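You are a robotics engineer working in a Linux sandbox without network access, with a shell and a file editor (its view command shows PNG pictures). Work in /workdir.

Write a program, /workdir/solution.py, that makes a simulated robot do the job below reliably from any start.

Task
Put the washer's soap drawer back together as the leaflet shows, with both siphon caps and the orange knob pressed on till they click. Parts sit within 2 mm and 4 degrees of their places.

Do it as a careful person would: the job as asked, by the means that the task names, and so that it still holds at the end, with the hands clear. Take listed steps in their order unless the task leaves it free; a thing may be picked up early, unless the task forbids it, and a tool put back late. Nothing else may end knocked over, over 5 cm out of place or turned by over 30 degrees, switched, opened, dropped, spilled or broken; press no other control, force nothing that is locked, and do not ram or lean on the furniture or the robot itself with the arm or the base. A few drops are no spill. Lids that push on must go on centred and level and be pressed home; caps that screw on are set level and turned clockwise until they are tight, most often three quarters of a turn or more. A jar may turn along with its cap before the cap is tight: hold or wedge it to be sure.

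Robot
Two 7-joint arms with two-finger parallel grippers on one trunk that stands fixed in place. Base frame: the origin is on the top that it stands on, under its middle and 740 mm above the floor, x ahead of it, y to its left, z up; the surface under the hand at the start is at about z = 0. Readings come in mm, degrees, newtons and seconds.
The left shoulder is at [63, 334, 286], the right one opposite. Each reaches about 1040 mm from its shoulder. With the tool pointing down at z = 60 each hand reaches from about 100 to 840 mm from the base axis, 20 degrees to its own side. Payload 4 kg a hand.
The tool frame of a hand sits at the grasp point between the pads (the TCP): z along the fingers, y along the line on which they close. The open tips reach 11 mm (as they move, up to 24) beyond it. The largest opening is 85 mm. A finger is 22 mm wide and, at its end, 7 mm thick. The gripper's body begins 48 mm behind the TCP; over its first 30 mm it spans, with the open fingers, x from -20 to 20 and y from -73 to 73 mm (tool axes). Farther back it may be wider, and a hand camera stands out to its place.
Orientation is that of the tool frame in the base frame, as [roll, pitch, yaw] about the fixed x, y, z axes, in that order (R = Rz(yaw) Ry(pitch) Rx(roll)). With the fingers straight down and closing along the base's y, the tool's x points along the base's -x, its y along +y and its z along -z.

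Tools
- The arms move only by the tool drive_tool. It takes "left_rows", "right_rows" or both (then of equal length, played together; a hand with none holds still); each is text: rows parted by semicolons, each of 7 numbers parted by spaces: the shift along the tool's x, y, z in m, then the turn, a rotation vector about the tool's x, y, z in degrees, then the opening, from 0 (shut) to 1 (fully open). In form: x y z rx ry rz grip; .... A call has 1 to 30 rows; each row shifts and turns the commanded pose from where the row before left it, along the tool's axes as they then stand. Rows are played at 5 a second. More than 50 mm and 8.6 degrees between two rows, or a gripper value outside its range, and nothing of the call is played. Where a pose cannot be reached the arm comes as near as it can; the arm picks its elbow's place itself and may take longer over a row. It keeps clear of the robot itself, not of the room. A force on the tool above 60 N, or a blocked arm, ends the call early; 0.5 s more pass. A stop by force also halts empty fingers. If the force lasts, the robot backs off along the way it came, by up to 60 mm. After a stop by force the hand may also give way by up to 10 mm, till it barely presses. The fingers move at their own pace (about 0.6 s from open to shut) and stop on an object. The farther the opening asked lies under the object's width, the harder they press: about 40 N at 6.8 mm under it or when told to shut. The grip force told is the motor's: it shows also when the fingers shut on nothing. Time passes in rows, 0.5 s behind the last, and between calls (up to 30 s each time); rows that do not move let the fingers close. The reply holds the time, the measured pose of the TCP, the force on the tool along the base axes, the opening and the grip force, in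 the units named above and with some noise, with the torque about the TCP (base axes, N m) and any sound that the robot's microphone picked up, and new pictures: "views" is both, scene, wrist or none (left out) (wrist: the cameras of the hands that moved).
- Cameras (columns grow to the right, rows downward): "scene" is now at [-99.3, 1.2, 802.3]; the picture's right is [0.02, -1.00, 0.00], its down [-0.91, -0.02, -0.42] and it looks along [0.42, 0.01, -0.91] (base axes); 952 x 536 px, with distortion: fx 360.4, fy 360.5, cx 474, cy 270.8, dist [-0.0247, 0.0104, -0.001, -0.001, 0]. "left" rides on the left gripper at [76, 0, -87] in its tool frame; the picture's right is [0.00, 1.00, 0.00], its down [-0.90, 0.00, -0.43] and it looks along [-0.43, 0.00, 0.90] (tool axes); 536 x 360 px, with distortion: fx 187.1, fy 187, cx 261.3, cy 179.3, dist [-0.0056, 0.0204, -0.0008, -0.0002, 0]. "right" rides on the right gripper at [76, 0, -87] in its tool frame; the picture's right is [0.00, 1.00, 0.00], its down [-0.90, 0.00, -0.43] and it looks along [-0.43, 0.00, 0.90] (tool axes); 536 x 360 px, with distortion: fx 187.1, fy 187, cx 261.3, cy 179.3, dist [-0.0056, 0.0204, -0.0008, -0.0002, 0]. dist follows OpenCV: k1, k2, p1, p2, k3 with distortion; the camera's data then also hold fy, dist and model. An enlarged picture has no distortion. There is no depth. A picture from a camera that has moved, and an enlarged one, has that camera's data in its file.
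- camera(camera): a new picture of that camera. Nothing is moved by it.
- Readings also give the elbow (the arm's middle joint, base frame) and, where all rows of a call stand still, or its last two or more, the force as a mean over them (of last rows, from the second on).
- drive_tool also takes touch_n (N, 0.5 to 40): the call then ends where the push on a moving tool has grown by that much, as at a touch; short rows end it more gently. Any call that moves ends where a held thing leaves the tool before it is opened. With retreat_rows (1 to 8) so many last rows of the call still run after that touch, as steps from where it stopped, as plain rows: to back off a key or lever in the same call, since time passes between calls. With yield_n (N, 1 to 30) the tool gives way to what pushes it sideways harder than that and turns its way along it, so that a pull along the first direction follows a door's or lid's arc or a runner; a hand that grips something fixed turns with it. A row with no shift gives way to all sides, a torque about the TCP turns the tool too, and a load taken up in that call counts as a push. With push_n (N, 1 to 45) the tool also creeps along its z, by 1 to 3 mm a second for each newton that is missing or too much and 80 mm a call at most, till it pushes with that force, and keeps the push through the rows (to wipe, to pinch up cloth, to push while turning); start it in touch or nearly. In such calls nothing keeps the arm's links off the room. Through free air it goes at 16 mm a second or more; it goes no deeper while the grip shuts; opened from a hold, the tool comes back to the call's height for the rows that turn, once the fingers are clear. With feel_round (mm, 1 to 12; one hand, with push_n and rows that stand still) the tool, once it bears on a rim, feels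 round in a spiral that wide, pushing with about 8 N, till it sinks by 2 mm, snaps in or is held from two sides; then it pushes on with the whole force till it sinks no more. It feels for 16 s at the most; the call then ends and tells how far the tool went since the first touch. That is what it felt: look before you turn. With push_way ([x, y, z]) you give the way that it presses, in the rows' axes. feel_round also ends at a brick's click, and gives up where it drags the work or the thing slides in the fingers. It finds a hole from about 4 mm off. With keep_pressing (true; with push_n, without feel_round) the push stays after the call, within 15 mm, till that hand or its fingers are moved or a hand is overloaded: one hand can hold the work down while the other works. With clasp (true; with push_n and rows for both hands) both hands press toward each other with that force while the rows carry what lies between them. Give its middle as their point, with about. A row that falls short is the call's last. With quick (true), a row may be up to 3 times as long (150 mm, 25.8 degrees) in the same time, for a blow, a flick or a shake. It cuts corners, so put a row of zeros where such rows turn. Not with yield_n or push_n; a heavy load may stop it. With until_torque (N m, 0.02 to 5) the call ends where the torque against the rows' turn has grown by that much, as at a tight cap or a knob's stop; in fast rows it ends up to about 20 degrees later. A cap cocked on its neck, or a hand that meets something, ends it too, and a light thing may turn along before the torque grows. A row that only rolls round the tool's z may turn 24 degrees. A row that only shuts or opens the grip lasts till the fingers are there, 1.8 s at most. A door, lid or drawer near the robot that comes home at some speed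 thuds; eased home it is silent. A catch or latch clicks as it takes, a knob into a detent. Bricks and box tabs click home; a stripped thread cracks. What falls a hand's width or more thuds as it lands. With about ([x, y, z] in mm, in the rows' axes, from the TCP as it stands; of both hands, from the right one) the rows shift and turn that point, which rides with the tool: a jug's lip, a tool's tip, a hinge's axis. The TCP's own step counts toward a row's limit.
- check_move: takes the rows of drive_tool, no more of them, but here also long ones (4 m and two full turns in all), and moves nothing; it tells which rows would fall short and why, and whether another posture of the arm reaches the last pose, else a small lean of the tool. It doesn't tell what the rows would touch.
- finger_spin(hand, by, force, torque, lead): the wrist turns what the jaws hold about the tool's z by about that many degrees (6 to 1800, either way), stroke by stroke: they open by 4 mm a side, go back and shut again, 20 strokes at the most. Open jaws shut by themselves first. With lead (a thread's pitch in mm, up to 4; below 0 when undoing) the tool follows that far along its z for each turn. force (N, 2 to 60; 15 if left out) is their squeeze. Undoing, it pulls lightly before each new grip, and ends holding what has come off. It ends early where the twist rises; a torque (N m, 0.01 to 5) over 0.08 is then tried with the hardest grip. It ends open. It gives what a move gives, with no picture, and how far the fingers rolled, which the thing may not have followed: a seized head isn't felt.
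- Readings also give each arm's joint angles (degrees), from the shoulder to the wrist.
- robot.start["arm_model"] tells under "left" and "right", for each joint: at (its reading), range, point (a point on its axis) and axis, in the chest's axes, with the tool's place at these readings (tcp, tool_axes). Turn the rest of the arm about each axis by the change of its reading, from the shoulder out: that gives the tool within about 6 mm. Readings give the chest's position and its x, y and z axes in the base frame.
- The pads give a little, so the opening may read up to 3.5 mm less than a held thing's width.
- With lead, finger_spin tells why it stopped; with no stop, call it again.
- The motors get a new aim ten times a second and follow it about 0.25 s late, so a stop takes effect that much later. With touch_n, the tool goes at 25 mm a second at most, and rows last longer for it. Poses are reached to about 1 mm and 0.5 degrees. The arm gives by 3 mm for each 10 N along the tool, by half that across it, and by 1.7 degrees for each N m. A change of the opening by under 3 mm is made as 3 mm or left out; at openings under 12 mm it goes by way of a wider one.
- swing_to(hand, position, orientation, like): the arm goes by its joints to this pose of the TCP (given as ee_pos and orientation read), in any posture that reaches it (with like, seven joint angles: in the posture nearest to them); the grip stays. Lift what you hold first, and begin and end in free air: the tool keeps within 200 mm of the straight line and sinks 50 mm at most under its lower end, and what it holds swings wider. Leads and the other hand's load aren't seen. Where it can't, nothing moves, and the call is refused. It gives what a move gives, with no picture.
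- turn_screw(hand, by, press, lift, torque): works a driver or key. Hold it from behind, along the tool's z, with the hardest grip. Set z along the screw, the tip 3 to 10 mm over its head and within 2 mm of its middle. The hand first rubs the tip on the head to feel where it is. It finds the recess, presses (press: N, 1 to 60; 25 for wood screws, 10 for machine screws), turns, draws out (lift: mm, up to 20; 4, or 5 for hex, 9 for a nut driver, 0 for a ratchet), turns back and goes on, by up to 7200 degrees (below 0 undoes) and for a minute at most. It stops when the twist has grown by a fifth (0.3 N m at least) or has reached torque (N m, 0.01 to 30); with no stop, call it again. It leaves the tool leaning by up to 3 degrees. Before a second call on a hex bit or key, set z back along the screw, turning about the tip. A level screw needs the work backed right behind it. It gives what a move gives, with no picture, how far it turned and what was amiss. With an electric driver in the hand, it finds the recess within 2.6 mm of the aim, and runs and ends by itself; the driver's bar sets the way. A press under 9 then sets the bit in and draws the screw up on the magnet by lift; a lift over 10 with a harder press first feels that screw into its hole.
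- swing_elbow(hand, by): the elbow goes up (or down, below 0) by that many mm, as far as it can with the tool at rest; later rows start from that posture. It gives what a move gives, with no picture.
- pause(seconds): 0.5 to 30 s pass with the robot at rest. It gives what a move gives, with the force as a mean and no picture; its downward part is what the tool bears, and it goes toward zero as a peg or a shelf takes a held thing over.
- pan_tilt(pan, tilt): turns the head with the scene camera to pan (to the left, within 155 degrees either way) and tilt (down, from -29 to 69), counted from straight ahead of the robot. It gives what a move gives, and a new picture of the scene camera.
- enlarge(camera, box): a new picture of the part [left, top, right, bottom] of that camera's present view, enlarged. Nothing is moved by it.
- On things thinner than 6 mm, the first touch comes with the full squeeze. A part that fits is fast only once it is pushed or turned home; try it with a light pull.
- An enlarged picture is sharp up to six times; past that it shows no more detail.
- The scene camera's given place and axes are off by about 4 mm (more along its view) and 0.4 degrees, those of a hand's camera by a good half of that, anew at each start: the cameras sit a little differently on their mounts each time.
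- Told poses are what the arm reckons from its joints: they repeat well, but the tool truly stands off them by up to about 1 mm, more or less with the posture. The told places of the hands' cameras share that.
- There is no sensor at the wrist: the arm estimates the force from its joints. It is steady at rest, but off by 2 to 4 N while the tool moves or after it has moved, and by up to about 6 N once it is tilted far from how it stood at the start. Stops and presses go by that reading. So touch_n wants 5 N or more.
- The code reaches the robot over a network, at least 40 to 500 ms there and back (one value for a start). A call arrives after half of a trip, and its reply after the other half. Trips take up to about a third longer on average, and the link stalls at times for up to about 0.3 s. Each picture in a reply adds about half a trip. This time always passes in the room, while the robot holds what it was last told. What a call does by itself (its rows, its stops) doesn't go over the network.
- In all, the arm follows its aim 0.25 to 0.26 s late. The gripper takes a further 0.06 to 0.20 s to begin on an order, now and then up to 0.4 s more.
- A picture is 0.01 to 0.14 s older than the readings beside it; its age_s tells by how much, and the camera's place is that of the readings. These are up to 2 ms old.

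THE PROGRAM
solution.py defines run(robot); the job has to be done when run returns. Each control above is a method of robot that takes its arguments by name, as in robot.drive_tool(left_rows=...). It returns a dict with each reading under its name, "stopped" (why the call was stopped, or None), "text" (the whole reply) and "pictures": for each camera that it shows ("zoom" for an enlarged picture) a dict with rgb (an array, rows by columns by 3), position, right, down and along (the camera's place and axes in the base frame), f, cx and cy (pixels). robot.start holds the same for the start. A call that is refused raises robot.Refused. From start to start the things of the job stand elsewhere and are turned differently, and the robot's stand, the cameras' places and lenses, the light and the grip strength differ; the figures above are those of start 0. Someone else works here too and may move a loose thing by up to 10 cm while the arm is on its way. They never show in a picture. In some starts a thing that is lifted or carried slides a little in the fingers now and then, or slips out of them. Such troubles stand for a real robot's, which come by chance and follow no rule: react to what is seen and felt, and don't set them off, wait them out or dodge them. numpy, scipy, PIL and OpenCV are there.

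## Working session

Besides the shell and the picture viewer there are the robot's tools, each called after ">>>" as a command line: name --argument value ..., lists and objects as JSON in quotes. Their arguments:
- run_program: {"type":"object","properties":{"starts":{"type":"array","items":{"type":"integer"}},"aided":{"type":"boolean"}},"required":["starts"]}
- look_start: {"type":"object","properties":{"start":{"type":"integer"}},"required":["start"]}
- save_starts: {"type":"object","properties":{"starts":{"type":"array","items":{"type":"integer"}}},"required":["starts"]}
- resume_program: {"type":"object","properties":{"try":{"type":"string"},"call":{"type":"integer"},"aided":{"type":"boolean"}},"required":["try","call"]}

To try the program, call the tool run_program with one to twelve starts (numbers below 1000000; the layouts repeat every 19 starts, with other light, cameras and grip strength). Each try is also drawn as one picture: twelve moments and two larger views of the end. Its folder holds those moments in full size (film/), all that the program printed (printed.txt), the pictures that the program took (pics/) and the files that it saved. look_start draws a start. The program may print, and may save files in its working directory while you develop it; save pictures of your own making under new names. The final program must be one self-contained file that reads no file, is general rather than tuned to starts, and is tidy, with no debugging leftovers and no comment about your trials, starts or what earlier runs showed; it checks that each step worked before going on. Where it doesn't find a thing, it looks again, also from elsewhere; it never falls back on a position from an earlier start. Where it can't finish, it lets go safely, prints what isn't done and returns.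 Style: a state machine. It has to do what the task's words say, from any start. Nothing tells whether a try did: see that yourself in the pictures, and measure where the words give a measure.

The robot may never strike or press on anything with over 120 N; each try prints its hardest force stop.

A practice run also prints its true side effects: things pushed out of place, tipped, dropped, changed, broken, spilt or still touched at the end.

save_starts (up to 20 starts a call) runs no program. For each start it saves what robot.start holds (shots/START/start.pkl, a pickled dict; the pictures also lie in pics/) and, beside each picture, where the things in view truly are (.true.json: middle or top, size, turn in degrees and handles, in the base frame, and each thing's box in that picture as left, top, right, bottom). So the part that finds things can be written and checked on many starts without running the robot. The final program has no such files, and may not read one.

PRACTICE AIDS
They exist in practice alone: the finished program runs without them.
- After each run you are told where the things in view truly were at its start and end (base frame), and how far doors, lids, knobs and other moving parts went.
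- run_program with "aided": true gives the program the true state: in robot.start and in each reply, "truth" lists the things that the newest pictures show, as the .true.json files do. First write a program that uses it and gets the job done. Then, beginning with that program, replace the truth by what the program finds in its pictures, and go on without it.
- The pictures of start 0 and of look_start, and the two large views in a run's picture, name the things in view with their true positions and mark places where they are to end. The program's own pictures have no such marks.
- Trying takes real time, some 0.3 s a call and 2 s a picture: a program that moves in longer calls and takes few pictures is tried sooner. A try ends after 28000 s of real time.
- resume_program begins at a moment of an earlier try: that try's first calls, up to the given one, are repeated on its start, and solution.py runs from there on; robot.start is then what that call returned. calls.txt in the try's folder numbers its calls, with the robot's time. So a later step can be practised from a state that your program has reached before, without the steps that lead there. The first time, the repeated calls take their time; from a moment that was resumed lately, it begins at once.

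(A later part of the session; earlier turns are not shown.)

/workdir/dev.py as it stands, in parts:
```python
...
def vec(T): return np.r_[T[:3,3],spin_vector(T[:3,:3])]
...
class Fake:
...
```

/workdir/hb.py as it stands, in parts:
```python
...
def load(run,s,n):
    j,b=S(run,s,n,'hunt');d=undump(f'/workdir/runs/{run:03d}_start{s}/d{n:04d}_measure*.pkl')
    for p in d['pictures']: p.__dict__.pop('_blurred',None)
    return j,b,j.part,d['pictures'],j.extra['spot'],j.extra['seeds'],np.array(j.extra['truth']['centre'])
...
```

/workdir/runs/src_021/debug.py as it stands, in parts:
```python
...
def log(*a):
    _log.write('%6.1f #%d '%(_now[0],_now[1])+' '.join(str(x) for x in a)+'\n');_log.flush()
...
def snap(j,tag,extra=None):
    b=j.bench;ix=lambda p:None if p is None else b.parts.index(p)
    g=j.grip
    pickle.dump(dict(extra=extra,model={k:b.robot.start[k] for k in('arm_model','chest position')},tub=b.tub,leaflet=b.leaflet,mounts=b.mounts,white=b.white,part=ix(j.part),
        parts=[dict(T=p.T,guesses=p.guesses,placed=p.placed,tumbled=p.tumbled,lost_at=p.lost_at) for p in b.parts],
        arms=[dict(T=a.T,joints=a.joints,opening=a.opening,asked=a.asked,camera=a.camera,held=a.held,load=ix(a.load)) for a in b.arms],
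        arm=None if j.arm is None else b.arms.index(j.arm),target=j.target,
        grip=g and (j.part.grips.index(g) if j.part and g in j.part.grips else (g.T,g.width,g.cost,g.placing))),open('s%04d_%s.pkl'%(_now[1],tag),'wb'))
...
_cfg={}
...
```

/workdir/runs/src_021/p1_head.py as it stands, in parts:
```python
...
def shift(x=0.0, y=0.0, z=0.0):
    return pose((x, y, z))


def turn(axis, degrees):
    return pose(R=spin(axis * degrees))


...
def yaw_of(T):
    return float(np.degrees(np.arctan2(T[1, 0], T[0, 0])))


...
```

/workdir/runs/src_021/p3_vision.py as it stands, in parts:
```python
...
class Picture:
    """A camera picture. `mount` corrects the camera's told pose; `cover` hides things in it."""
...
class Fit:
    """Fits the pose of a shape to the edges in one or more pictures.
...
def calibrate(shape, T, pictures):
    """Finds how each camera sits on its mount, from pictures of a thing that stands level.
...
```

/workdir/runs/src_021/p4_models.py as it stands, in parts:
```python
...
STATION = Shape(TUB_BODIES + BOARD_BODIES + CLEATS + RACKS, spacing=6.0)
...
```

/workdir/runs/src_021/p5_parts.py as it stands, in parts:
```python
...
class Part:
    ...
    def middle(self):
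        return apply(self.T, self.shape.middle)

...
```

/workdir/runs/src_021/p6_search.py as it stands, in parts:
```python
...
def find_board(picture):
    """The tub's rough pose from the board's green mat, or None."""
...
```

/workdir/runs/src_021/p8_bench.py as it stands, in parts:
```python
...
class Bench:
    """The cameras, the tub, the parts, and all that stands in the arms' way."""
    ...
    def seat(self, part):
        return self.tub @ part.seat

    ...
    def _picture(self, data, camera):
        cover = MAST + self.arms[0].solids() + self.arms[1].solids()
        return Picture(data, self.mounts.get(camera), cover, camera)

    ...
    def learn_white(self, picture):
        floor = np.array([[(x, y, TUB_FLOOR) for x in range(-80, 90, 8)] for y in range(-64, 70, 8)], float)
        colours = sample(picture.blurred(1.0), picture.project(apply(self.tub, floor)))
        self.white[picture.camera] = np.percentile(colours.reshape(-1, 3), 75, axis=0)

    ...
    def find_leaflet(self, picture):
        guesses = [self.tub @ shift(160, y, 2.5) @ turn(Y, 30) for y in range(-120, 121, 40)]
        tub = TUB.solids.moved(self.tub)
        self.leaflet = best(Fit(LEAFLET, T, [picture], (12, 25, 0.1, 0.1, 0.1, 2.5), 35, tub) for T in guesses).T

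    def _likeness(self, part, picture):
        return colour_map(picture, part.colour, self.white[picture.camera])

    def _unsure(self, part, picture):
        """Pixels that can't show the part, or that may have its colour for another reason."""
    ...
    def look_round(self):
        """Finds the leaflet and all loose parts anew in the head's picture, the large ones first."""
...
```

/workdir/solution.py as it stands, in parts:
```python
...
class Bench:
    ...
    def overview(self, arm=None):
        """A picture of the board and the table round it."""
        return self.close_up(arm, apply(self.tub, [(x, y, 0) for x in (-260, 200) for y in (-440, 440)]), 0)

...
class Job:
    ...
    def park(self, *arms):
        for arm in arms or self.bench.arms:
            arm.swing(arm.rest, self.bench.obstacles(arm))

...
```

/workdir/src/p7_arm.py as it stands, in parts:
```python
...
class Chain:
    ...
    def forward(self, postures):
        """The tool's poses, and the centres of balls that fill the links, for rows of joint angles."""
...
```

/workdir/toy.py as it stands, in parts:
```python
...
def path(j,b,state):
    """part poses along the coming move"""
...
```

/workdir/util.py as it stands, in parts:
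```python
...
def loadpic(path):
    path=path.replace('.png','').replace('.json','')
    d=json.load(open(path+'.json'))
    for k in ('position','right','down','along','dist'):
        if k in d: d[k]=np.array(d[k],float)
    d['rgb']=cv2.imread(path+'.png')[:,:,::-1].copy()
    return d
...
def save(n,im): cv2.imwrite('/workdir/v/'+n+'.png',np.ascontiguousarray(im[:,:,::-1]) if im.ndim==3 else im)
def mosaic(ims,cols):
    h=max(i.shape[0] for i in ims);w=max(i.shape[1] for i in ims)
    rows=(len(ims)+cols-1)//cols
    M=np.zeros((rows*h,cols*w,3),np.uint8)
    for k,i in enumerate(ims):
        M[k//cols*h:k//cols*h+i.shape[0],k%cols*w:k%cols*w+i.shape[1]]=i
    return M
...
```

```bash
cd /workdir; ls runs/021_start209/pics | head -24 | tr '\n' ' '; sed -n 1,140p src/p3_vision.py
```

```text
000_left.json 000_left.png 000_right.json 000_right.png 000_scene.json 000_scene.png 007_scene.json 007_scene.png 008_zoom.json 008_zoom.png 012_zoom.json 012_zoom.png 014_zoom.json 014_zoom.png 017_zoom.json 017_zoom.png 021_zoom.json 021_zoom.png 023_zoom.json 023_zoom.png 026_zoom.json 026_zoom.png 029_zoom.json 029_zoom.png 

# ----------------------------------------------------------------- pictures

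MOUNT_SPREAD = np.array([2, 2, 3.5, 0.2, 0.2, 0.2])
VIEW_SPREAD = np.array([0.5, 0.5, 0.5, 0.15, 0.15, 0.1])


class Picture:
    """A camera picture. `mount` corrects the camera's told pose; `cover` hides things in it."""

    def __init__(self, data, mount=None, cover=NOTHING, camera=None):
        self.camera, self.rgb = camera, data["rgb"]
        self.height, self.width = self.rgb.shape[:2]
        axes = np.stack([data["right"], data["down"], data["along"]], 1)
        self.told = pose(data["position"], Rotation.from_matrix(axes).as_matrix())
        self.focal = np.array([data["f"], data.get("fy", data["f"])], float)
        self.centre = np.array([data["cx"], data["cy"]], float) - 0.5
        self.lens = np.array(data.get("dist", np.zeros(5)), float)
        self.cover = cover
        self.remount(np.eye(4) if mount is None else mount)

    def remount(self, mount):
        self.T = self.told @ mount
        self.eye = self.T[:3, 3]

    def project(self, points, T=None):
        T = self.T if T is None else T
        local = (np.asarray(points, float) - T[:3, 3]) @ T[:3, :3]
        xy = local[..., :2] / np.maximum(local[..., 2:], 1.0)
        if self.lens.any():
            k1, k2, p1, p2, k3 = self.lens
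            x, y = xy[..., 0], xy[..., 1]
            r2 = np.minimum(x * x + y * y, 4.0)
            gain = 1 + r2 * (k1 + r2 * (k2 + r2 * k3))
            xy = np.stack([x * gain + 2 * p1 * x * y + p2 * (r2 + 2 * x * x),
                           y * gain + p1 * (r2 + 2 * y * y) + 2 * p2 * x * y], -1)
        return self.centre + self.focal * xy

    def on_level(self, pixels, z):
        """Where the rays of these pixels meet the level plane at height z."""
        xy = (np.asarray(pixels, float).reshape(-1, 2) - self.centre) / self.focal
        if self.lens.any():
            xy = cv2.undistortPoints(xy[:, None], np.eye(3), self.lens)[:, 0]
        rays = np.c_[xy, np.ones(len(xy))] @ self.T[:3, :3].T
        return self.eye + rays * ((z - self.eye[2]) / np.minimum(rays[:, 2:], -1e-3))

    def scale(self, point):
        """Pixels to a millimetre at this point."""
        return self.focal[0] / max((point - self.eye) @ self.T[:3, 2], 1.0)

    def holds(self, pixels, border=0.0):
        return np.all((pixels >= border) & (pixels <= np.array([self.width, self.height]) - 1 - border), -1)

    @functools.lru_cache(maxsize=10)
    def blurred(self, sigma):
        return cv2.GaussianBlur(self.rgb.astype(np.float32), (0, 0), sigma)


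def sample(image, pixels):
    """Interpolated values of an image at a two-dimensional array of pixels."""
    pixels = pixels.astype(np.float32)
    return cv2.remap(image, pixels[..., 0], pixels[..., 1], cv2.INTER_LINEAR, borderMode=cv2.BORDER_REPLICATE)


# ------------------------------------------------------------- edge fitting

class EdgeScan:
    """Contrast in one picture along short lines across the edges of a posed shape."""

    STEPS = np.arange(-20, 21)

    def __init__(self, picture, shape, T, reach, hidden_by):
        local, tangents = shape.outline(apply(invert(T), picture.eye))
        points = apply(T, local)
        pixels = picture.project(points)
        self.scale = picture.scale(apply(T, shape.middle))
        along = picture.project(points + 0.1 * tangents @ T[:3, :3].T) - pixels
        keep = picture.holds(pixels, 4) & (np.linalg.norm(along, axis=1) > 0.02 * self.scale)
        keep[keep] = ~(hidden_by.hide(points[keep], picture.eye) | picture.cover.hide(points[keep], picture.eye, 1.0))
        self.picture, self.points, self.pixels = picture, points[keep], pixels[keep]
        along = unit(along[keep])
        self.across = along[:, ::-1] * (1, -1)
        self.step = max(0.35, reach * self.scale / self.STEPS[-1])
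        self.contrast = np.zeros((len(along), len(self.STEPS)), np.float32)
        if len(along):
            image = picture.blurred(round(max(0.7, self.step), 1))
            offsets = self.step * np.arange(self.STEPS[0] - 1, self.STEPS[-1] + 2)
            lines = self.pixels[:, None] + offsets[:, None] * self.across[:, None]
            values = sum(sample(image, lines + side * along[:, None]) for side in (-1.5, 0, 1.5)) / 3
            slope = np.linalg.norm(values[:, 2:] - values[:, :-2], axis=2) / (2 * self.step)
            self.contrast = slope * max(1.0, self.step)

    def peaks(self):
        """Offsets (pixels) of the contrast's peaks along each line, and their strengths from 0 to 1."""
        left, mid, right = self.contrast[:, :-2], self.contrast[:, 1:-1], self.contrast[:, 2:]
        nearby = ndimage.maximum_filter1d(self.contrast, 2 * int(3 / self.step) + 1, axis=1)[:, 1:-1]
        is_peak = (mid >= left) & (mid > right) & (mid > 3.0) & (mid > 0.3 * nearby)
        fine = 0.5 * (left - right) / np.minimum(left - 2 * mid + right, -1e-6)
        offsets = (self.STEPS[1:-1] + np.where(is_peak, fine, 0)) * self.step
        return offsets, np.where(is_peak, mid / (mid + 12.0), 0)

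    def motion(self, frame):
        """Pixels that each edge point moves across its edge for each mm or degree about `frame`."""
        arm = self.points - frame[:3, 3]
        moves = [np.tile(axis, (len(arm), 1)) for axis in frame[:3, :3].T]
        moves += [np.radians(np.cross(axis, arm)) for axis in frame[:3, :3].T]
        return np.stack([np.sum((self.picture.project(self.points + 0.1 * m) - self.pixels) * self.across, 1) * 10
                         for m in moves], 1)


class Fit:
    """Fits the pose of a shape to the edges in one or more pictures.

    `spread` tells how far the first guess may be off, along and about the axes
    of `frame` (the base's axes through the shape's middle, if none is given),
    and `drift` how far each camera may stand off its told place. The apparent
    size of a small shape is not trusted to tell its distance.

    Afterwards `T` is the pose, `support` the share of its edges that show, and
    `evidence` the length of the edges that show less that of those that don't.
    """

    def __init__(self, shape, T, pictures, spread, reach, hidden_by=NOTHING, frame=None, drift=0.0):
        self.shape, self.pictures, self.hidden_by = shape, pictures, hidden_by
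        self.first, self.T = T, T
        self.frame = pose(apply(T, shape.middle)) if frame is None else frame
        sizing = drift + 120 / np.max(shape.high - shape.low)
        self.spread = np.maximum(np.r_[spread, np.tile((drift, drift, sizing), len(pictures))], 1e-4)
        self.change = np.zeros(len(self.spread))
        self.support, self.evidence, self.count = 0.0, 0.0, 0
        while reach > 1.6:
            self._search(reach)
            reach /= 2.5
        for tolerance in (2.5, 1.2, 0.7):
            self._settle(tolerance)

    def convinces(self, support):
        """Whether the edges agree this well, and enough of the shape shows to rule out chance."""
        return self.support > support and self.evidence > 0.2 * self.shape.spacing * len(self.shape.points)
```

```bash
cd /workdir; python3 - <<'E'
import glob,json
for f in sorted(glob.glob('runs/021_start209/pics/*_zoom.json')):
    d=json.load(open(f))
    if d['position'][2]>700 and d['f']<1200: print(f[-13:-10],round(d['f']),end='; ')
E
sed -n 1,204p src/p5_parts.py | sed -n 95,204p
```

```text
008 854; 029 854; 132 854; 215 854; 273 854; 330 854; 391 854; 392 854; 419 854; 420 854; 476 854; 477 854; 526 854; 527 854; 556 854; 563 854; 620 854; 621 854; 642 854; 643 854; 696 854; 697 854; 721 854; 722 854; 781 854; 782 854; def cover_grips():
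    grips = [g for x, z in ((20, 10.5), (20, 16), (10, 13), (34, 13))
             for g in pinch((x, 0, z), -Z, Y, 14, abs(x - 20) / 10 + (z - 10.5) / 4, True)]
    grips += [g for s in SIDES for g in pinch((-24, 35.7 * s, 12), Z, Y, 12.5, 1)]
    grips += [g for s in SIDES for x in (-20, 55) for g in pinch((x, 29 * s, 4.5), -s * Y, Z, 9, 2)]
    return grips + pinch((52, 0, 4.5), -X, Z, 9, 2) + pinch((-56, 0, 4.5), X, Z, 9, 3)


def front_grips():
    grips = [g for y in (0, -25, 25) for z in (55.5, 60)
             for g in pinch((0, y, z), -Z, X, 14, abs(y) / 25 + (z - 55.5) / 5, True)]
    grips += [g for y in (0, -25, 25, -55, 55, -82, 82)
              for g in flat_grips(X, np.array([-5.0, y, 36]), Z, 72, 1 + (y / 50) ** 2)]
    grips += pinch((-9, 0, 44), X, Z, 12, 1.5)
    return grips + rim_grips(X, 95, 72, 14, (0, -25, 25))


class Part:
    """A loose part: its look, its place in the tub's frame and what is known of it.

    `entry` is the height of its foot where it first meets its guides, `travel` its way from there,
    and `rests` are the ways it lies when it has toppled. It is `snapped` once it has clicked on,
    and `tumbled` once it has fallen; `tried` lists the tool poses at which it was gripped.
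    """

    def __init__(self, name, colour, shape, seat, entry, grips, rests):
        self.name, self.colour, self.shape, self.grips = name, colour, shape, grips
        self.seat, self.travel = shift(*seat), entry - seat[2]
        self.rests = [np.eye(4)] + rests
        self.round = bool(shape.rounds)
        self.size = shape.high - shape.low
        self.area = np.prod(np.sort(self.size)[1:])
        self.T, self.guesses, self.lost_at, self.tried = None, [], None, []
        self.placed = self.snapped = self.tumbled = False

    def lose(self, T):
        self.T, self.lost_at, self.tumbled = None, T, True

    def solids(self):
        return NOTHING if self.T is None else self.shape.solids.moved(self.T)

    def middle(self):
        return apply(self.T, self.shape.middle)

    def corners(self):
        return apply(self.T, list(itertools.product(*zip(self.shape.low, self.shape.high))))

    def look_alikes(self, T):
        """This pose, and those turned end over end that could be taken for it."""
        standing = T[2, 2] > 0.8 and not self.tumbled
        axes = [X] if self.round else [Z] if standing else [X, Y, Z]
        if self.shape in (SHORT, GATE):
            axes = [] if standing else [X]
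        return [T] + [T @ about(self.shape.middle, turn(axis, 180)) for axis in axes]

    def canonical(self, T):
        """The one among the same-looking poses that the grips are laid out for."""
        if self.round:
            return T @ turn(Z, np.degrees(np.arctan2(-T[2, 1], -T[2, 0])))
        if self.shape in (SHORT, GATE) and T[0, 0] < 0:
            return T @ turn(Z, 180)
        return T

    def apart(self, A, B):
        """How far the part's middle moves, and by how much it turns, between two poses."""
        angle = angle_between(A[:3, 2], B[:3, 2]) if self.round else distance(A, B)[1]
        return float(np.linalg.norm(apply(A, self.shape.middle) - apply(B, self.shape.middle))), angle

    def distinct(self, poses):
        """The first few of these poses, leaving out those that are much like an earlier one."""
        kept = []
        for T in poses:
            if len(kept) < 6 and all(np.any(np.greater(self.apart(T, other), (6, 20))) for other in kept):
                kept.append(T)
        return kept


def rough_grips(part):
    """Endless variations on the grips of a part, for when none of them has room; None for one that is no use."""
    random = np.random.default_rng()
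    pad = np.array([(x, 0, -z) for x in range(-12, 13, 4) for z in range(-1, 38, 3)])
    while True:
        grip = part.grips[random.integers(len(part.grips))]
        tip = Z * tip_reach(grip.width)
        aside, lean, roll, swivel, around = random.uniform(-1, 1, 5) * (4, 20, 30, 30, 180 * part.round)
        T = turn(Z, around) @ grip.T @ about(tip - 4 * Z, turn(Y, lean)) @ shift(aside)
        skew = about(tip - 4 * Z, turn(X, roll) @ turn(Z, swivel))
        entry = T @ skew
        if angle_between(part.T[:3, :3] @ entry[:3, 2], -Z) > 55:
            continue
        points = apply(entry, pad + tip)
        flanks = [1e4 * part.shape.solids.blocked(points, apply(entry, 1e4 * s * Y), 0).max() for s in SIDES]
        fitting = grip.width - 1 < sum(flanks) < min(grip.width + 18, 80)
        yield Grip(T, grip.width, grip.cost + 3 + (abs(roll) + abs(swivel)) / 10, grip.placing,
                   skew @ shift(y=(flanks[1] - flanks[0]) / 2), sum(flanks)) if fitting else None


def leaflet_parts():
    """The parts in the order of the leaflet's steps."""
    on_x, on_y = [turn(Y, 90), turn(Y, -90)], [turn(X, 90), turn(X, -90)]
    cap_grips = thimble_grips(CAP, (26, 15, 11), (8, 13, 20, 30))
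    knob_grips = thimble_grips(KNOB, (18, 13, 9), (-1, 11, 20))
    return [Part("yellow siphon cap", "yellow", CAP, (*YELLOW_POST, 17), 45, cap_grips, on_x[:1]),
            Part("blue siphon cap", "blue", CAP, (*BLUE_POST, 17), 45, cap_grips, on_x[:1]),
            Part("orange knob", "orange", KNOB, (*KNOB_POST, 49), 60, knob_grips, on_x[:1]),
            Part("long divider", "grey", LONG, (0, 0, TUB_FLOOR), TUB_RIM, long_grips(), on_y[:1]),
            Part("green gate", "green", GATE, (SLOT_X, 42, TUB_FLOOR), TUB_RIM, cross_grips(65), on_x[:1]),
            Part("short divider", "white", SHORT, (SLOT_X, -42, TUB_FLOOR), TUB_RIM, cross_grips(51), on_x[:1]),
            Part("softener cover", "blue", COVER, (-40, -42, 58), TUB_RIM, cover_grips(), [turn(Y, 168)]),
            Part("drawer front", "white", FRONT, (-124.8, 0, TUB_FLOOR), TUB_RIM, front_grips(), on_x)]
```

```bash
cd /workdir; cat > unaid.py <<'E'
from dev import *
def rebuild(run,s):
    """bench from the pictures of a final-build run"""
    b=Bench(Fake(s%19)); R=f'runs/{run:03d}_start{s}/pics/'
    for a in b.arms: a.joints=a.rest; a.T=a.chain.forward(a.rest)[0][0]
    fs=sorted(glob.glob(R+'*.json'),key=lambda f:int(os.path.basename(f).split('_')[0]))
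    sc=[f for f in fs if 'scene' in f][1]
    p=b._picture(loadpic(sc),'scene');b.head=p
    T=Fit(STATION,find_board(p),[p],(10,10,6,.4,.4,2),20).T
    T=shift(*T[:2,3])@turn(Z,yaw_of(T))
    zs=[f for f in fs if 'zoom' in f]
    z=b._picture(loadpic(zs[0]),'scene')
    ps=[z]+[Picture(loadpic(f),camera='left' if i<3 else 'right') for i,f in enumerate(zs[1:7])]
    b.mounts,b.tub=calibrate(STATION,T,ps)
    for p in ps:b.learn_white(p)
    b.find_leaflet(z)
    ov=[f for f in zs if abs(json.load(open(f))['f']-z.focal[0])<1 and json.load(open(f))['position'][2]>700]
    return b,ov
E
python3 - <<'E'
from unaid import *
b,ov=rebuild(21,209)
print(vec(b.tub),b.white)
ims=[]
for k,f in enumerate(ov[:6]):
    pic=b._picture(loadpic(f),'scene')
    b.overview=lambda arm=None:pic
    for p in b.parts[:k]: p.placed=True;p.T=b.seat(p)
    b.look_round()
    print(f[-13:],[(p.name[:5],len(p.guesses),None if p.T is None else p.middle().round().astype(int).tolist()) for p in b.parts[5:]])
p=b.parts[5]
L=b._likeness(p,pic);U=b._unsure(p,pic)
m=np.stack([L*255,L*255*~U,U*128],-1).astype(np.uint8)
save('a',mosaic([pic.rgb,m],1))
E
```

```text
[330.11  90.82   0.05   0.01   0.01  -0.04] {'scene': array([254.6 , 254.6 , 254.59], dtype=float32), 'left': array([209.26, 206.64, 198.2 ], dtype=float32), 'right': array([230.18, 217.79, 208.11], dtype=float32)}
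008_zoom.json [('short', 0, None), ('softe', 3, [362, -85, 22]), ('drawe', 1, [149, -149, 36])]
029_zoom.json [('short', 2, [53, -114, 26]), ('softe', 2, [362, -85, 22]), ('drawe', 1, [149, -149, 36])]
132_zoom.json [('short', 0, [53, -114, 26]), ('softe', 2, [362, -85, 22]), ('drawe', 1, [149, -149, 36])]
215_zoom.json [('short', 0, [53, -114, 26]), ('softe', 2, [362, -85, 22]), ('drawe', 1, [149, -149, 36])]
273_zoom.json [('short', 2, [253, 266, 35]), ('softe', 2, [362, -85, 22]), ('drawe', 1, [149, -149, 36])]
330_zoom.json [('short', 0, [253, 266, 35]), ('softe', 2, [362, -85, 22]), ('drawe', 1, [149, -149, 36])]
```

View /workdir/v/a.png

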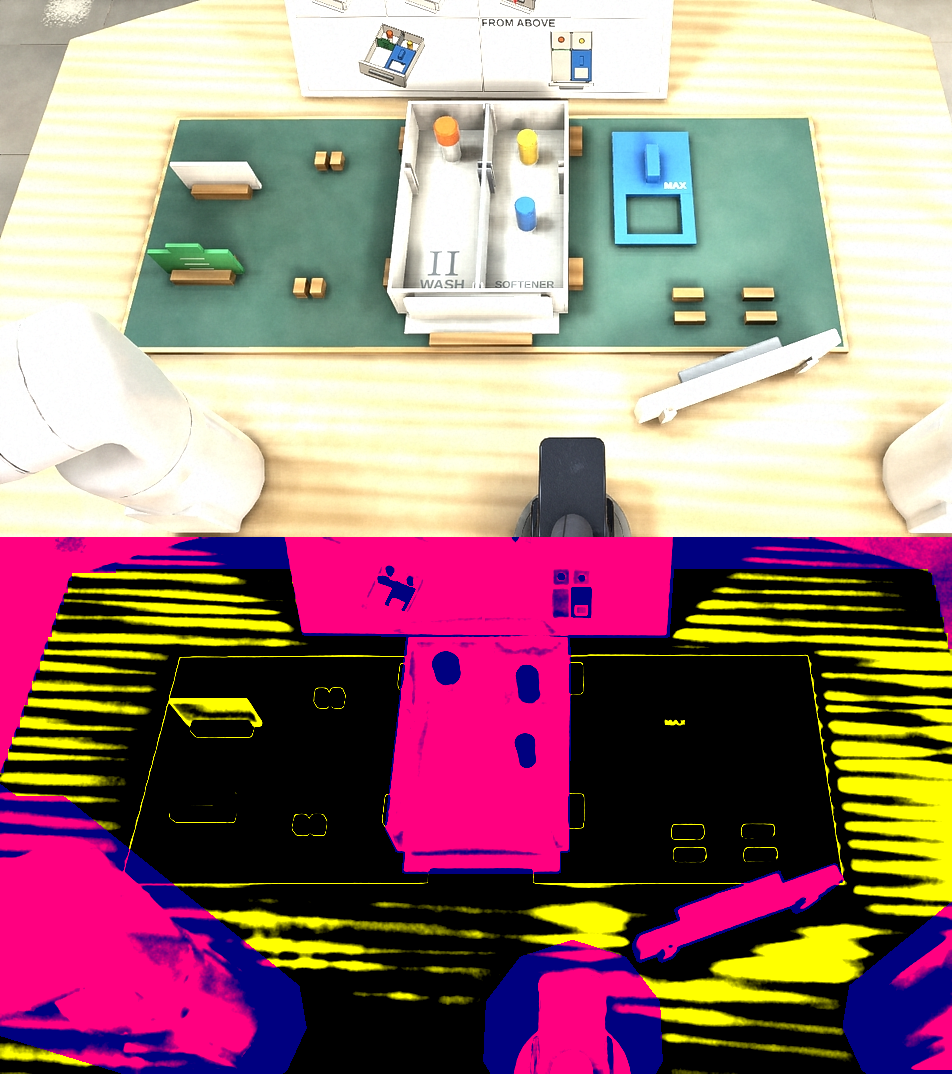

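```bash
cd /workdir; cat > cfg_survey.py <<'E'
def _setup(job):
    def collect():
        b=job.bench;job.park()
        ps=[b.overview(a) for a in (*b.arms,None)]
        snap(job,'set',dict(pictures=[dict(p.__dict__,cover=(p.cover.planes,p.cover.corners)) for p in ps],truth=b.robot.truth))
        log('white',b.white)
    job.next_step=collect
_cfg['setup']=_setup
E
cat build.sh; ./build.sh dev cfg_survey.py; tail -22 solution.py | head -8
```

```text
#!/bin/bash
# usage: build.sh final | dev [cfgfile]
cd /workdir
cat src/p[0-9a-z]_*.py > solution.py
if [ "$1" != final ]; then cat src/debug.py >> solution.py; [ -n "$2" ] && cat $2 >> solution.py; fi
python3 -m py_compile solution.py && wc solution.py
  2394  14243 119393 solution.py
            log('!! SETBACK',e);snap(s,'x');raise
    setattr(Job,name,g)
for _n in 'survey locate inspect search choose take hand_over carry align insert back_out reach_over press release check doubt_caps set_down recover give_up review'.split():
    if hasattr(Job,_n): _state(_n)
_cfg={}
#CFG
def run(robot):
    try:
```

>>> run_program --starts '[209,300,301,302,303,304,305,306,307,308,309,310]' --aided true

```text
start 209: the program ran to its end; ended at 53 s after 24 calls; force stops 0; side effects: none; picture: runs/022_start209/film.png
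truly, at the start (base frame, mm): long grey divider middle [320.0, 265.0, 34.0], turned -90.0 degrees; short white divider middle [365.0, 375.0, 34.0], turned -90.0 degrees; green liquid gate middle [265.0, 375.0, 41.0], turned -90.0 degrees; blue softener cover middle [362.0, -85.0, 23.0], turned -90.0 degrees; white drawer front middle [148.0, -148.0, 41.0], turned 109.0 degrees; blue siphon cap middle [339.0, -157.0, 19.0], turned 132.0 degrees; yellow siphon cap middle [402.0, -294.0, 10.0], turned 41.0 degrees; orange release knob middle [388.0, -227.0, 20.0], turned 60.0 degrees; soap drawer leaflet middle [584.0, 101.0, 133.0], turned -91.0 degrees; soap drawer tub middle [319.0, 90.0, 37.0], turned -90.0 degrees; green work board middle [320.0, 90.0, 12.0], turned -90.0 degrees
truly, at the end (base frame, mm): long grey divider middle [320.0, 265.0, 34.0], turned -90.0 degrees; short white divider middle [365.0, 375.0, 34.0], turned -90.0 degrees; green liquid gate middle [265.0, 375.0, 41.0], turned -90.0 degrees; blue softener cover middle [362.0, -85.0, 23.0], turned -90.0 degrees; white drawer front middle [148.0, -148.0, 41.0], turned 109.0 degrees; blue siphon cap middle [339.0, -157.0, 19.0], turned 132.0 degrees; yellow siphon cap middle [402.0, -294.0, 10.0], turned 41.0 degrees; orange release knob middle [388.0, -227.0, 20.0], turned 60.0 degrees; navy hand towel middle [462.0, -746.0, 384.0], its own corners [[450.0, -548.0, 210.0], [454.0, -935.0, 219.0], [466.0, -946.0, 212.0], [478.0, -568.0, 219.0]], 6% lying open

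start 300: the program ran to its end; ended at 59 s after 24 calls; force stops 0; side effects: none; picture: runs/022_start300/film.png
truly, at the start (base frame, mm): long grey divider middle [270.0, 215.0, 34.0], turned -90.0 degrees; short white divider middle [315.0, 325.0, 34.0], turned -90.0 degrees; green liquid gate middle [215.0, 325.0, 41.0], turned -90.0 degrees; blue softener cover middle [312.0, -135.0, 23.0], turned -90.0 degrees; white drawer front middle [172.0, -200.0, 45.0], turned -90.0 degrees; blue siphon cap middle [316.0, -234.0, 19.0], turned -117.0 degrees; yellow siphon cap middle [402.0, -301.0, 19.0], turned -2.0 degrees; orange release knob middle [242.0, -307.0, 20.0], turned -123.0 degrees; soap drawer leaflet middle [535.0, 54.0, 133.0], turned -91.0 degrees; soap drawer tub middle [269.0, 40.0, 37.0], turned -90.0 degrees; green work board middle [270.0, 40.0, 12.0], turned -90.0 degrees
truly, at the end (base frame, mm): long grey divider middle [270.0, 215.0, 34.0], turned -90.0 degrees; short white divider middle [315.0, 325.0, 34.0], turned -90.0 degrees; green liquid gate middle [215.0, 325.0, 41.0], turned -90.0 degrees; blue softener cover middle [312.0, -135.0, 23.0], turned -90.0 degrees; white drawer front middle [172.0, -200.0, 45.0], turned -90.0 degrees; blue siphon cap middle [316.0, -234.0, 19.0], turned -117.0 degrees; yellow siphon cap middle [402.0, -301.0, 19.0], turned -2.0 degrees; orange release knob middle [242.0, -307.0, 20.0], turned -123.0 degrees

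start 301: the program ran to its end; ended at 48 s after 24 calls; force stops 0; side effects: none; picture: runs/022_start301/film.png
truly, at the start (base frame, mm): long grey divider middle [320.0, 165.0, 34.0], turned -90.0 degrees; short white divider middle [365.0, 275.0, 34.0], turned -90.0 degrees; green liquid gate middle [265.0, 275.0, 41.0], turned -90.0 degrees; blue softener cover middle [362.0, -185.0, 23.0], turned -90.0 degrees; white drawer front middle [187.0, -240.0, 45.0], turned -95.0 degrees; blue siphon cap middle [435.0, -297.0, 19.0], turned -32.0 degrees; yellow siphon cap middle [346.0, -269.0, 19.0], turned 29.0 degrees; orange release knob middle [384.0, -429.0, 11.0], turned 114.0 degrees; soap drawer leaflet middle [581.0, -50.0, 133.0], turned -91.0 degrees; soap drawer tub middle [319.0, -10.0, 37.0], turned -90.0 degrees; green work board middle [320.0, -10.0, 12.0], turned -90.0 degrees
truly, at the end (base frame, mm): long grey divider middle [320.0, 165.0, 34.0], turned -90.0 degrees; short white divider middle [365.0, 275.0, 34.0], turned -90.0 degrees; green liquid gate middle [265.0, 275.0, 41.0], turned -90.0 degrees; blue softener cover middle [362.0, -185.0, 23.0], turned -90.0 degrees; white drawer front middle [187.0, -240.0, 45.0], turned -95.0 degrees; blue siphon cap middle [435.0, -297.0, 19.0], turned -32.0 degrees; yellow siphon cap middle [346.0, -269.0, 19.0], turned 29.0 degrees; orange release knob middle [384.0, -429.0, 11.0], turned 114.0 degrees

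start 302: the program ran to its end; ended at 54 s after 25 calls; force stops 0; side effects: none; picture: runs/022_start302/film.png
truly, at the start (base frame, mm): long grey divider middle [353.0, 292.0, 15.0], turned -143.0 degrees; short white divider middle [365.0, 375.0, 34.0], turned -90.0 degrees; green liquid gate middle [265.0, 375.0, 41.0], turned -90.0 degrees; blue softener cover middle [388.0, -78.0, 23.0], turned 116.0 degrees; white drawer front middle [222.0, -150.0, 45.0], turned -90.0 degrees; blue siphon cap middle [323.0, -193.0, 19.0], turned 37.0 degrees; yellow siphon cap middle [443.0, -178.0, 19.0], turned 0.0 degrees; orange release knob middle [352.0, -246.0, 20.0], turned 14.0 degrees; soap drawer tub middle [319.0, 90.0, 37.0], turned -90.0 degrees; soap drawer leaflet middle [583.0, 91.0, 133.0], turned -89.0 degrees; green work board middle [320.0, 90.0, 12.0], turned -90.0 degrees
truly, at the end (base frame, mm): long grey divider middle [353.0, 292.0, 15.0], turned -143.0 degrees; short white divider middle [365.0, 375.0, 34.0], turned -90.0 degrees; green liquid gate middle [265.0, 375.0, 41.0], turned -90.0 degrees; blue softener cover middle [388.0, -78.0, 23.0], turned 116.0 degrees; white drawer front middle [222.0, -150.0, 45.0], turned -90.0 degrees; blue siphon cap middle [323.0, -193.0, 19.0], turned 37.0 degrees; yellow siphon cap middle [443.0, -178.0, 19.0], turned 0.0 degrees; orange release knob middle [352.0, -246.0, 20.0], turned 14.0 degrees; navy hand towel middle [462.0, -746.0, 384.0], its own corners [[450.0, -548.0, 210.0], [454.0, -935.0, 219.0], [467.0, -946.0, 212.0], [478.0, -568.0, 219.0]], 6% lying open

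start 303: the program ran to its end; ended at 50 s after 25 calls; force stops 0; side effects: none; picture: runs/022_start303/film.png
truly, at the start (base frame, mm): long grey divider middle [270.0, 265.0, 34.0], turned -90.0 degrees; short white divider middle [315.0, 375.0, 34.0], turned -90.0 degrees; green liquid gate middle [215.0, 375.0, 41.0], turned -90.0 degrees; blue softener cover middle [285.0, -103.0, 23.0], turned 90.0 degrees; white drawer front middle [172.0, -150.0, 45.0], turned -90.0 degrees; blue siphon cap middle [397.0, -165.0, 19.0], turned 139.0 degrees; yellow siphon cap middle [347.0, -316.0, 10.0], turned -173.0 degrees; orange release knob middle [239.0, -183.0, 20.0], turned -73.0 degrees; soap drawer leaflet middle [541.0, 67.0, 133.0], turned -92.0 degrees; soap drawer tub middle [269.0, 90.0, 37.0], turned -90.0 degrees; green work board middle [270.0, 90.0, 12.0], turned -90.0 degrees
truly, at the end (base frame, mm): long grey divider middle [270.0, 265.0, 34.0], turned -90.0 degrees; short white divider middle [315.0, 375.0, 34.0], turned -90.0 degrees; green liquid gate middle [215.0, 375.0, 41.0], turned -90.0 degrees; blue softener cover middle [285.0, -103.0, 23.0], turned 90.0 degrees; white drawer front middle [172.0, -150.0, 45.0], turned -90.0 degrees; blue siphon cap middle [397.0, -165.0, 19.0], turned 139.0 degrees; yellow siphon cap middle [347.0, -316.0, 10.0], turned -173.0 degrees; orange release knob middle [239.0, -183.0, 20.0], turned -73.0 degrees; navy hand towel middle [412.0, -746.0, 384.0], its own corners [[400.0, -548.0, 210.0], [404.0, -935.0, 219.0], [416.0, -946.0, 212.0], [428.0, -568.0, 219.0]], 6% lying open

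start 304: the program ran to its end; ended at 47 s after 24 calls; force stops 0; side effects: none; picture: runs/022_start304/film.png
truly, at the start (base frame, mm): long grey divider middle [320.0, 265.0, 34.0], turned -90.0 degrees; short white divider middle [365.0, 375.0, 34.0], turned -90.0 degrees; green liquid gate middle [265.0, 375.0, 41.0], turned -90.0 degrees; blue softener cover middle [362.0, -85.0, 23.0], turned -90.0 degrees; white drawer front middle [148.0, -148.0, 41.0], turned 109.0 degrees; blue siphon cap middle [339.0, -157.0, 19.0], turned 132.0 degrees; yellow siphon cap middle [402.0, -294.0, 10.0], turned 41.0 degrees; orange release knob middle [388.0, -227.0, 20.0], turned 60.0 degrees; soap drawer tub middle [319.0, 90.0, 37.0], turned -90.0 degrees; soap drawer leaflet middle [584.0, 101.0, 133.0], turned -91.0 degrees; green work board middle [320.0, 90.0, 12.0], turned -90.0 degrees
truly, at the end (base frame, mm): long grey divider middle [320.0, 265.0, 34.0], turned -90.0 degrees; short white divider middle [365.0, 375.0, 34.0], turned -90.0 degrees; green liquid gate middle [265.0, 375.0, 41.0], turned -90.0 degrees; blue softener cover middle [362.0, -85.0, 23.0], turned -90.0 degrees; white drawer front middle [148.0, -148.0, 41.0], turned 109.0 degrees; blue siphon cap middle [339.0, -157.0, 19.0], turned 132.0 degrees; yellow siphon cap middle [402.0, -294.0, 10.0], turned 41.0 degrees; orange release knob middle [388.0, -227.0, 20.0], turned 60.0 degrees; navy hand towel middle [462.0, -746.0, 384.0], its own corners [[450.0, -548.0, 210.0], [454.0, -935.0, 219.0], [466.0, -946.0, 212.0], [478.0, -568.0, 219.0]], 6% lying open

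start 305: the program ran to its end; ended at 54 s after 24 calls; force stops 0; side effects: none; picture: runs/022_start305/film.png
truly, at the start (base frame, mm): long grey divider middle [320.0, 215.0, 34.0], turned -90.0 degrees; short white divider middle [365.0, 325.0, 34.0], turned -90.0 degrees; green liquid gate middle [265.0, 325.0, 41.0], turned -90.0 degrees; blue softener cover middle [362.0, -135.0, 23.0], turned -90.0 degrees; white drawer front middle [222.0, -200.0, 45.0], turned -90.0 degrees; blue siphon cap middle [424.0, -358.0, 10.0], turned -94.0 degrees; yellow siphon cap middle [518.0, -335.0, 10.0], turned 172.0 degrees; orange release knob middle [377.0, -236.0, 20.0], turned 26.0 degrees; soap drawer leaflet middle [581.0, 54.0, 133.0], turned -92.0 degrees; soap drawer tub middle [319.0, 40.0, 37.0], turned -90.0 degrees; green work board middle [320.0, 40.0, 12.0], turned -90.0 degrees
truly, at the end (base frame, mm): long grey divider middle [320.0, 215.0, 34.0], turned -90.0 degrees; short white divider middle [365.0, 325.0, 34.0], turned -90.0 degrees; green liquid gate middle [265.0, 325.0, 41.0], turned -90.0 degrees; blue softener cover middle [362.0, -135.0, 23.0], turned -90.0 degrees; white drawer front middle [222.0, -200.0, 45.0], turned -90.0 degrees; blue siphon cap middle [424.0, -358.0, 10.0], turned -94.0 degrees; yellow siphon cap middle [518.0, -335.0, 10.0], turned 172.0 degrees; orange release knob middle [377.0, -236.0, 20.0], turned 26.0 degrees

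start 306: the program ran to its end; ended at 48 s after 24 calls; force stops 0; side effects: none; picture: runs/022_start306/film.png
truly, at the start (base frame, mm): long grey divider middle [320.0, 165.0, 34.0], turned -90.0 degrees; short white divider middle [365.0, 275.0, 34.0], turned -90.0 degrees; green liquid gate middle [265.0, 275.0, 41.0], turned -90.0 degrees; blue softener cover middle [362.0, -185.0, 23.0], turned -90.0 degrees; white drawer front middle [222.0, -250.0, 45.0], turned -90.0 degrees; blue siphon cap middle [315.0, -256.0, 19.0], turned 91.0 degrees; yellow siphon cap middle [352.0, -267.0, 19.0], turned 164.0 degrees; orange release knob middle [445.0, -311.0, 20.0], turned 126.0 degrees; soap drawer leaflet middle [590.0, -5.0, 133.0], turned -89.0 degrees; soap drawer tub middle [319.0, -10.0, 37.0], turned -90.0 degrees; green work board middle [320.0, -10.0, 12.0], turned -90.0 degrees
truly, at the end (base frame, mm): long grey divider middle [320.0, 165.0, 34.0], turned -90.0 degrees; short white divider middle [365.0, 275.0, 34.0], turned -90.0 degrees; green liquid gate middle [265.0, 275.0, 41.0], turned -90.0 degrees; blue softener cover middle [362.0, -185.0, 23.0], turned -90.0 degrees; white drawer front middle [222.0, -250.0, 45.0], turned -90.0 degrees; blue siphon cap middle [315.0, -256.0, 19.0], turned 91.0 degrees; yellow siphon cap middle [352.0, -267.0, 19.0], turned 164.0 degrees; orange release knob middle [445.0, -311.0, 20.0], turned 126.0 degrees

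start 307: the program ran to its end; ended at 47 s after 24 calls; force stops 0; side effects: none; picture: runs/022_start307/film.png
truly, at the start (base frame, mm): long grey divider middle [272.0, 251.0, 15.0], turned -82.0 degrees; short white divider middle [315.0, 325.0, 34.0], turned -90.0 degrees; green liquid gate middle [215.0, 325.0, 41.0], turned -90.0 degrees; blue softener cover middle [376.0, -157.0, 23.0], turned -173.0 degrees; white drawer front middle [172.0, -200.0, 45.0], turned -90.0 degrees; blue siphon cap middle [341.0, -298.0, 19.0], turned -165.0 degrees; yellow siphon cap middle [388.0, -352.0, 10.0], turned 142.0 degrees; orange release knob middle [243.0, -315.0, 20.0], turned 17.0 degrees; soap drawer leaflet middle [540.0, 46.0, 133.0], turned -90.0 degrees; soap drawer tub middle [269.0, 40.0, 37.0], turned -90.0 degrees; green work board middle [270.0, 40.0, 12.0], turned -90.0 degrees
truly, at the end (base frame, mm): long grey divider middle [272.0, 251.0, 15.0], turned -82.0 degrees; short white divider middle [315.0, 325.0, 34.0], turned -90.0 degrees; green liquid gate middle [215.0, 325.0, 41.0], turned -90.0 degrees; blue softener cover middle [376.0, -157.0, 23.0], turned -173.0 degrees; white drawer front middle [172.0, -200.0, 45.0], turned -90.0 degrees; blue siphon cap middle [341.0, -298.0, 19.0], turned -165.0 degrees; yellow siphon cap middle [388.0, -352.0, 10.0], turned 142.0 degrees; orange release knob middle [243.0, -315.0, 20.0], turned 17.0 degrees

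start 308: the program ran to its end; ended at 52 s after 24 calls; force stops 0; side effects: none; picture: runs/022_start308/film.png
truly, at the start (base frame, mm): long grey divider middle [320.0, 265.0, 34.0], turned -90.0 degrees; short white divider middle [365.0, 375.0, 34.0], turned -90.0 degrees; green liquid gate middle [265.0, 375.0, 41.0], turned -90.0 degrees; blue softener cover middle [362.0, -85.0, 23.0], turned -90.0 degrees; white drawer front middle [117.0, -149.0, 36.0], turned -91.0 degrees; blue siphon cap middle [512.0, -242.0, 10.0], turned -163.0 degrees; yellow siphon cap middle [443.0, -183.0, 19.0], turned -118.0 degrees; orange release knob middle [368.0, -306.0, 11.0], turned 119.0 degrees; soap drawer tub middle [319.0, 90.0, 37.0], turned -90.0 degrees; soap drawer leaflet middle [590.0, 90.0, 133.0], turned -90.0 degrees; green work board middle [320.0, 90.0, 12.0], turned -90.0 degrees
truly, at the end (base frame, mm): long grey divider middle [320.0, 265.0, 34.0], turned -90.0 degrees; short white divider middle [365.0, 375.0, 34.0], turned -90.0 degrees; green liquid gate middle [265.0, 375.0, 41.0], turned -90.0 degrees; blue softener cover middle [362.0, -85.0, 23.0], turned -90.0 degrees; white drawer front middle [117.0, -149.0, 36.0], turned -91.0 degrees; blue siphon cap middle [512.0, -242.0, 10.0], turned -163.0 degrees; yellow siphon cap middle [443.0, -183.0, 19.0], turned -118.0 degrees; orange release knob middle [368.0, -306.0, 11.0], turned 119.0 degrees; navy hand towel middle [462.0, -746.0, 384.0], its own corners [[450.0, -548.0, 210.0], [454.0, -935.0, 219.0], [466.0, -946.0, 212.0], [478.0, -568.0, 219.0]], 6% lying open

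start 309: the program ran to its end; ended at 46 s after 24 calls; force stops 0; side effects: none; picture: runs/022_start309/film.png
truly, at the start (base frame, mm): long grey divider middle [320.0, 265.0, 34.0], turned -90.0 degrees; short white divider middle [365.0, 375.0, 34.0], turned -90.0 degrees; green liquid gate middle [265.0, 375.0, 41.0], turned -90.0 degrees; blue softener cover middle [362.0, -85.0, 23.0], turned -90.0 degrees; white drawer front middle [129.0, -155.0, 41.0], turned -42.0 degrees; blue siphon cap middle [348.0, -226.0, 19.0], turned -139.0 degrees; yellow siphon cap middle [279.0, -246.0, 19.0], turned 11.0 degrees; orange release knob middle [427.0, -229.0, 20.0], turned 2.0 degrees; soap drawer leaflet middle [584.0, 56.0, 133.0], turned -93.0 degrees; soap drawer tub middle [319.0, 90.0, 37.0], turned -90.0 degrees; green work board middle [320.0, 90.0, 12.0], turned -90.0 degrees
truly, at the end (base frame, mm): long grey divider middle [320.0, 265.0, 34.0], turned -90.0 degrees; short white divider middle [365.0, 375.0, 34.0], turned -90.0 degrees; green liquid gate middle [265.0, 375.0, 41.0], turned -90.0 degrees; blue softener cover middle [362.0, -85.0, 23.0], turned -90.0 degrees; white drawer front middle [129.0, -155.0, 41.0], turned -42.0 degrees; blue siphon cap middle [348.0, -226.0, 19.0], turned -139.0 degrees; yellow siphon cap middle [279.0, -246.0, 19.0], turned 11.0 degrees; orange release knob middle [427.0, -229.0, 20.0], turned 2.0 degrees; navy hand towel middle [462.0, -746.0, 384.0], its own corners [[450.0, -548.0, 210.0], [454.0, -935.0, 219.0], [466.0, -946.0, 212.0], [478.0, -568.0, 219.0]], 6% lying open

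start 310: the program ran to its end; ended at 49 s after 25 calls; force stops 0; side effects: none; picture: runs/022_start310/film.png
truly, at the start (base frame, mm): long grey divider middle [320.0, 265.0, 34.0], turned -90.0 degrees; short white divider middle [365.0, 375.0, 34.0], turned -90.0 degrees; green liquid gate middle [265.0, 375.0, 41.0], turned -90.0 degrees; blue softener cover middle [362.0, -85.0, 23.0], turned -90.0 degrees; white drawer front middle [222.0, -150.0, 45.0], turned -90.0 degrees; blue siphon cap middle [394.0, -308.0, 10.0], turned 75.0 degrees; yellow siphon cap middle [417.0, -254.0, 19.0], turned 89.0 degrees; orange release knob middle [288.0, -264.0, 20.0], turned 62.0 degrees; soap drawer tub middle [319.0, 90.0, 37.0], turned -90.0 degrees; soap drawer leaflet middle [590.0, 90.0, 133.0], turned -90.0 degrees; green work board middle [320.0, 90.0, 12.0], turned -90.0 degrees
truly, at the end (base frame, mm): long grey divider middle [320.0, 265.0, 34.0], turned -90.0 degrees; short white divider middle [365.0, 375.0, 34.0], turned -90.0 degrees; green liquid gate middle [265.0, 375.0, 41.0], turned -90.0 degrees; blue softener cover middle [362.0, -85.0, 23.0], turned -90.0 degrees; white drawer front middle [222.0, -150.0, 45.0], turned -90.0 degrees; blue siphon cap middle [394.0, -308.0, 10.0], turned 75.0 degrees; yellow siphon cap middle [417.0, -254.0, 19.0], turned 89.0 degrees; orange release knob middle [288.0, -264.0, 20.0], turned 62.0 degrees; navy hand towel middle [462.0, -746.0, 384.0], its own corners [[450.0, -548.0, 210.0], [454.0, -935.0, 219.0], [466.0, -946.0, 212.0], [478.0, -568.0, 219.0]], 6% lying open
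```

>>> save_starts --starts '[400,401,402,403,404,405,406,407,408,409,410,411,412,413,414,415,416,417,418,419]'

```text
shots/400: start.pkl, pics/000_scene.true.json, pics/000_right.true.json, pics/000_left.true.json
shots/401: start.pkl, pics/000_scene.true.json, pics/000_right.true.json, pics/000_left.true.json
shots/402: start.pkl, pics/000_scene.true.json, pics/000_right.true.json, pics/000_left.true.json
shots/403: start.pkl, pics/000_scene.true.json, pics/000_right.true.json, pics/000_left.true.json
shots/404: start.pkl, pics/000_scene.true.json, pics/000_right.true.json, pics/000_left.true.json
shots/405: start.pkl, pics/000_scene.true.json, pics/000_right.true.json, pics/000_left.true.json
shots/406: start.pkl, pics/000_scene.true.json, pics/000_right.true.json, pics/000_left.true.json
shots/407: start.pkl, pics/000_scene.true.json, pics/000_right.true.json, pics/000_left.true.json
shots/408: start.pkl, pics/000_scene.true.json, pics/000_right.true.json, pics/000_left.true.json
shots/409: start.pkl, pics/000_scene.true.json, pics/000_right.true.json, pics/000_left.true.json
shots/410: start.pkl, pics/000_scene.true.json, pics/000_right.true.json, pics/000_left.true.json
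shots/411: start.pkl, pics/000_scene.true.json, pics/000_right.true.json, pics/000_left.true.json
shots/412: start.pkl, pics/000_scene.true.json, pics/000_right.true.json, pics/000_left.true.json
shots/413: start.pkl, pics/000_scene.true.json, pics/000_right.true.json, pics/000_left.true.json
shots/414: start.pkl, pics/000_scene.true.json, pics/000_right.true.json, pics/000_left.true.json
shots/415: start.pkl, pics/000_scene.true.json, pics/000_right.true.json, pics/000_left.true.json
shots/416: start.pkl, pics/000_scene.true.json, pics/000_right.true.json, pics/000_left.true.json
shots/417: start.pkl, pics/000_scene.true.json, pics/000_right.true.json, pics/000_left.true.json
shots/418: start.pkl, pics/000_scene.true.json, pics/000_right.true.json, pics/000_left.true.json
shots/419: start.pkl, pics/000_scene.true.json, pics/000_right.true.json, pics/000_left.true.json
```

```bash
cd /workdir; df -h /workdir | tail -1; ls shots | tr '\n' ' '; ls -d runs/0*_start* | sed 's/_start.*//' | uniq -c | tr '\n' ' '; grep -h white runs/022_*/log.txt | sed 's/array//g;s/, dtype=float32//g' | cut -c1-170
```

```text
/dev/vda        252G   20G   62G  24% /
0 1 10 11 12 13 14 15 16 17 18 2 3 4 400 401 402 403 404 405 406 407 408 409 410 411 412 413 414 415 416 417 418 419 5 6 7 8 9       1 runs/002       1 runs/003       1 runs/004       1 runs/005       1 runs/006      12 runs/007       2 runs/008       4 runs/009       4 runs/010      12 runs/011      12 runs/012       1 runs/013       1 runs/014      12 runs/015      12 runs/016      12 runs/017      12 runs/018      12 runs/019       6 runs/020      10 runs/021      12 runs/022   51.8 #24 white {'scene': ([254.6 , 254.6 , 254.58]), 'left': ([208.62, 206.  , 197.97]), 'right': ([230.09, 217.85, 207.98])}
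  57.0 #24 white {'scene': ([228.23, 225.68, 221.38]), 'left': ([212.74, 211.  , 209.5 ]), 'right': ([216.83, 220.74, 215.23])}
  48.0 #24 white {'scene': ([240.04, 236.27, 230.52]), 'left': ([245.64, 245.33, 239.51]), 'right': ([221.48, 215.57, 213.21])}
  52.6 #25 white {'scene': ([205.09, 199.13, 189.67]), 'left': ([176.92, 173.42, 164.17]), 'right': ([222.58, 222.26, 220.56])}
  49.7 #25 white {'scene': ([207.13, 205.48, 203.4 ]), 'left': ([210.43, 203.34, 195.12]), 'right': ([196.2 , 194.91, 191.97])}
  46.5 #24 white {'scene': ([233.31, 234.7 , 234.66]), 'left': ([202.57, 210.86, 214.55]), 'right': ([218.05, 215.25, 212.33])}
  52.7 #24 white {'scene': ([237.88, 230.32, 221.52]), 'left': ([217.04, 209.34, 197.48]), 'right': ([217.01, 216.85, 215.65])}
  48.0 #24 white {'scene': ([232.15, 228.07, 224.91]), 'left': ([184.88, 188.51, 186.78]), 'right': ([226.06, 221.32, 218.37])}
  47.2 #24 white {'scene': ([243.49, 232.  , 227.08]), 'left': ([225.39, 225.  , 225.93]), 'right': ([206.41, 209.26, 210.24])}
  50.9 #24 white {'scene': ([251.2 , 253.22, 247.9 ]), 'left': ([226.38, 215.19, 199.93]), 'right': ([221.35, 217.3 , 208.  ])}
  46.0 #24 white {'scene': ([213.22, 209.82, 204.16]), 'left': ([181.31, 186.85, 191.97]), 'right': ([204.95, 216.18, 225.19])}
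  48.8 #25 white {'scene': ([200.04, 205.23, 202.63]), 'left': ([190.94, 193.28, 193.5 ]), 'right': ([226.28, 218.72, 218.75])}
```

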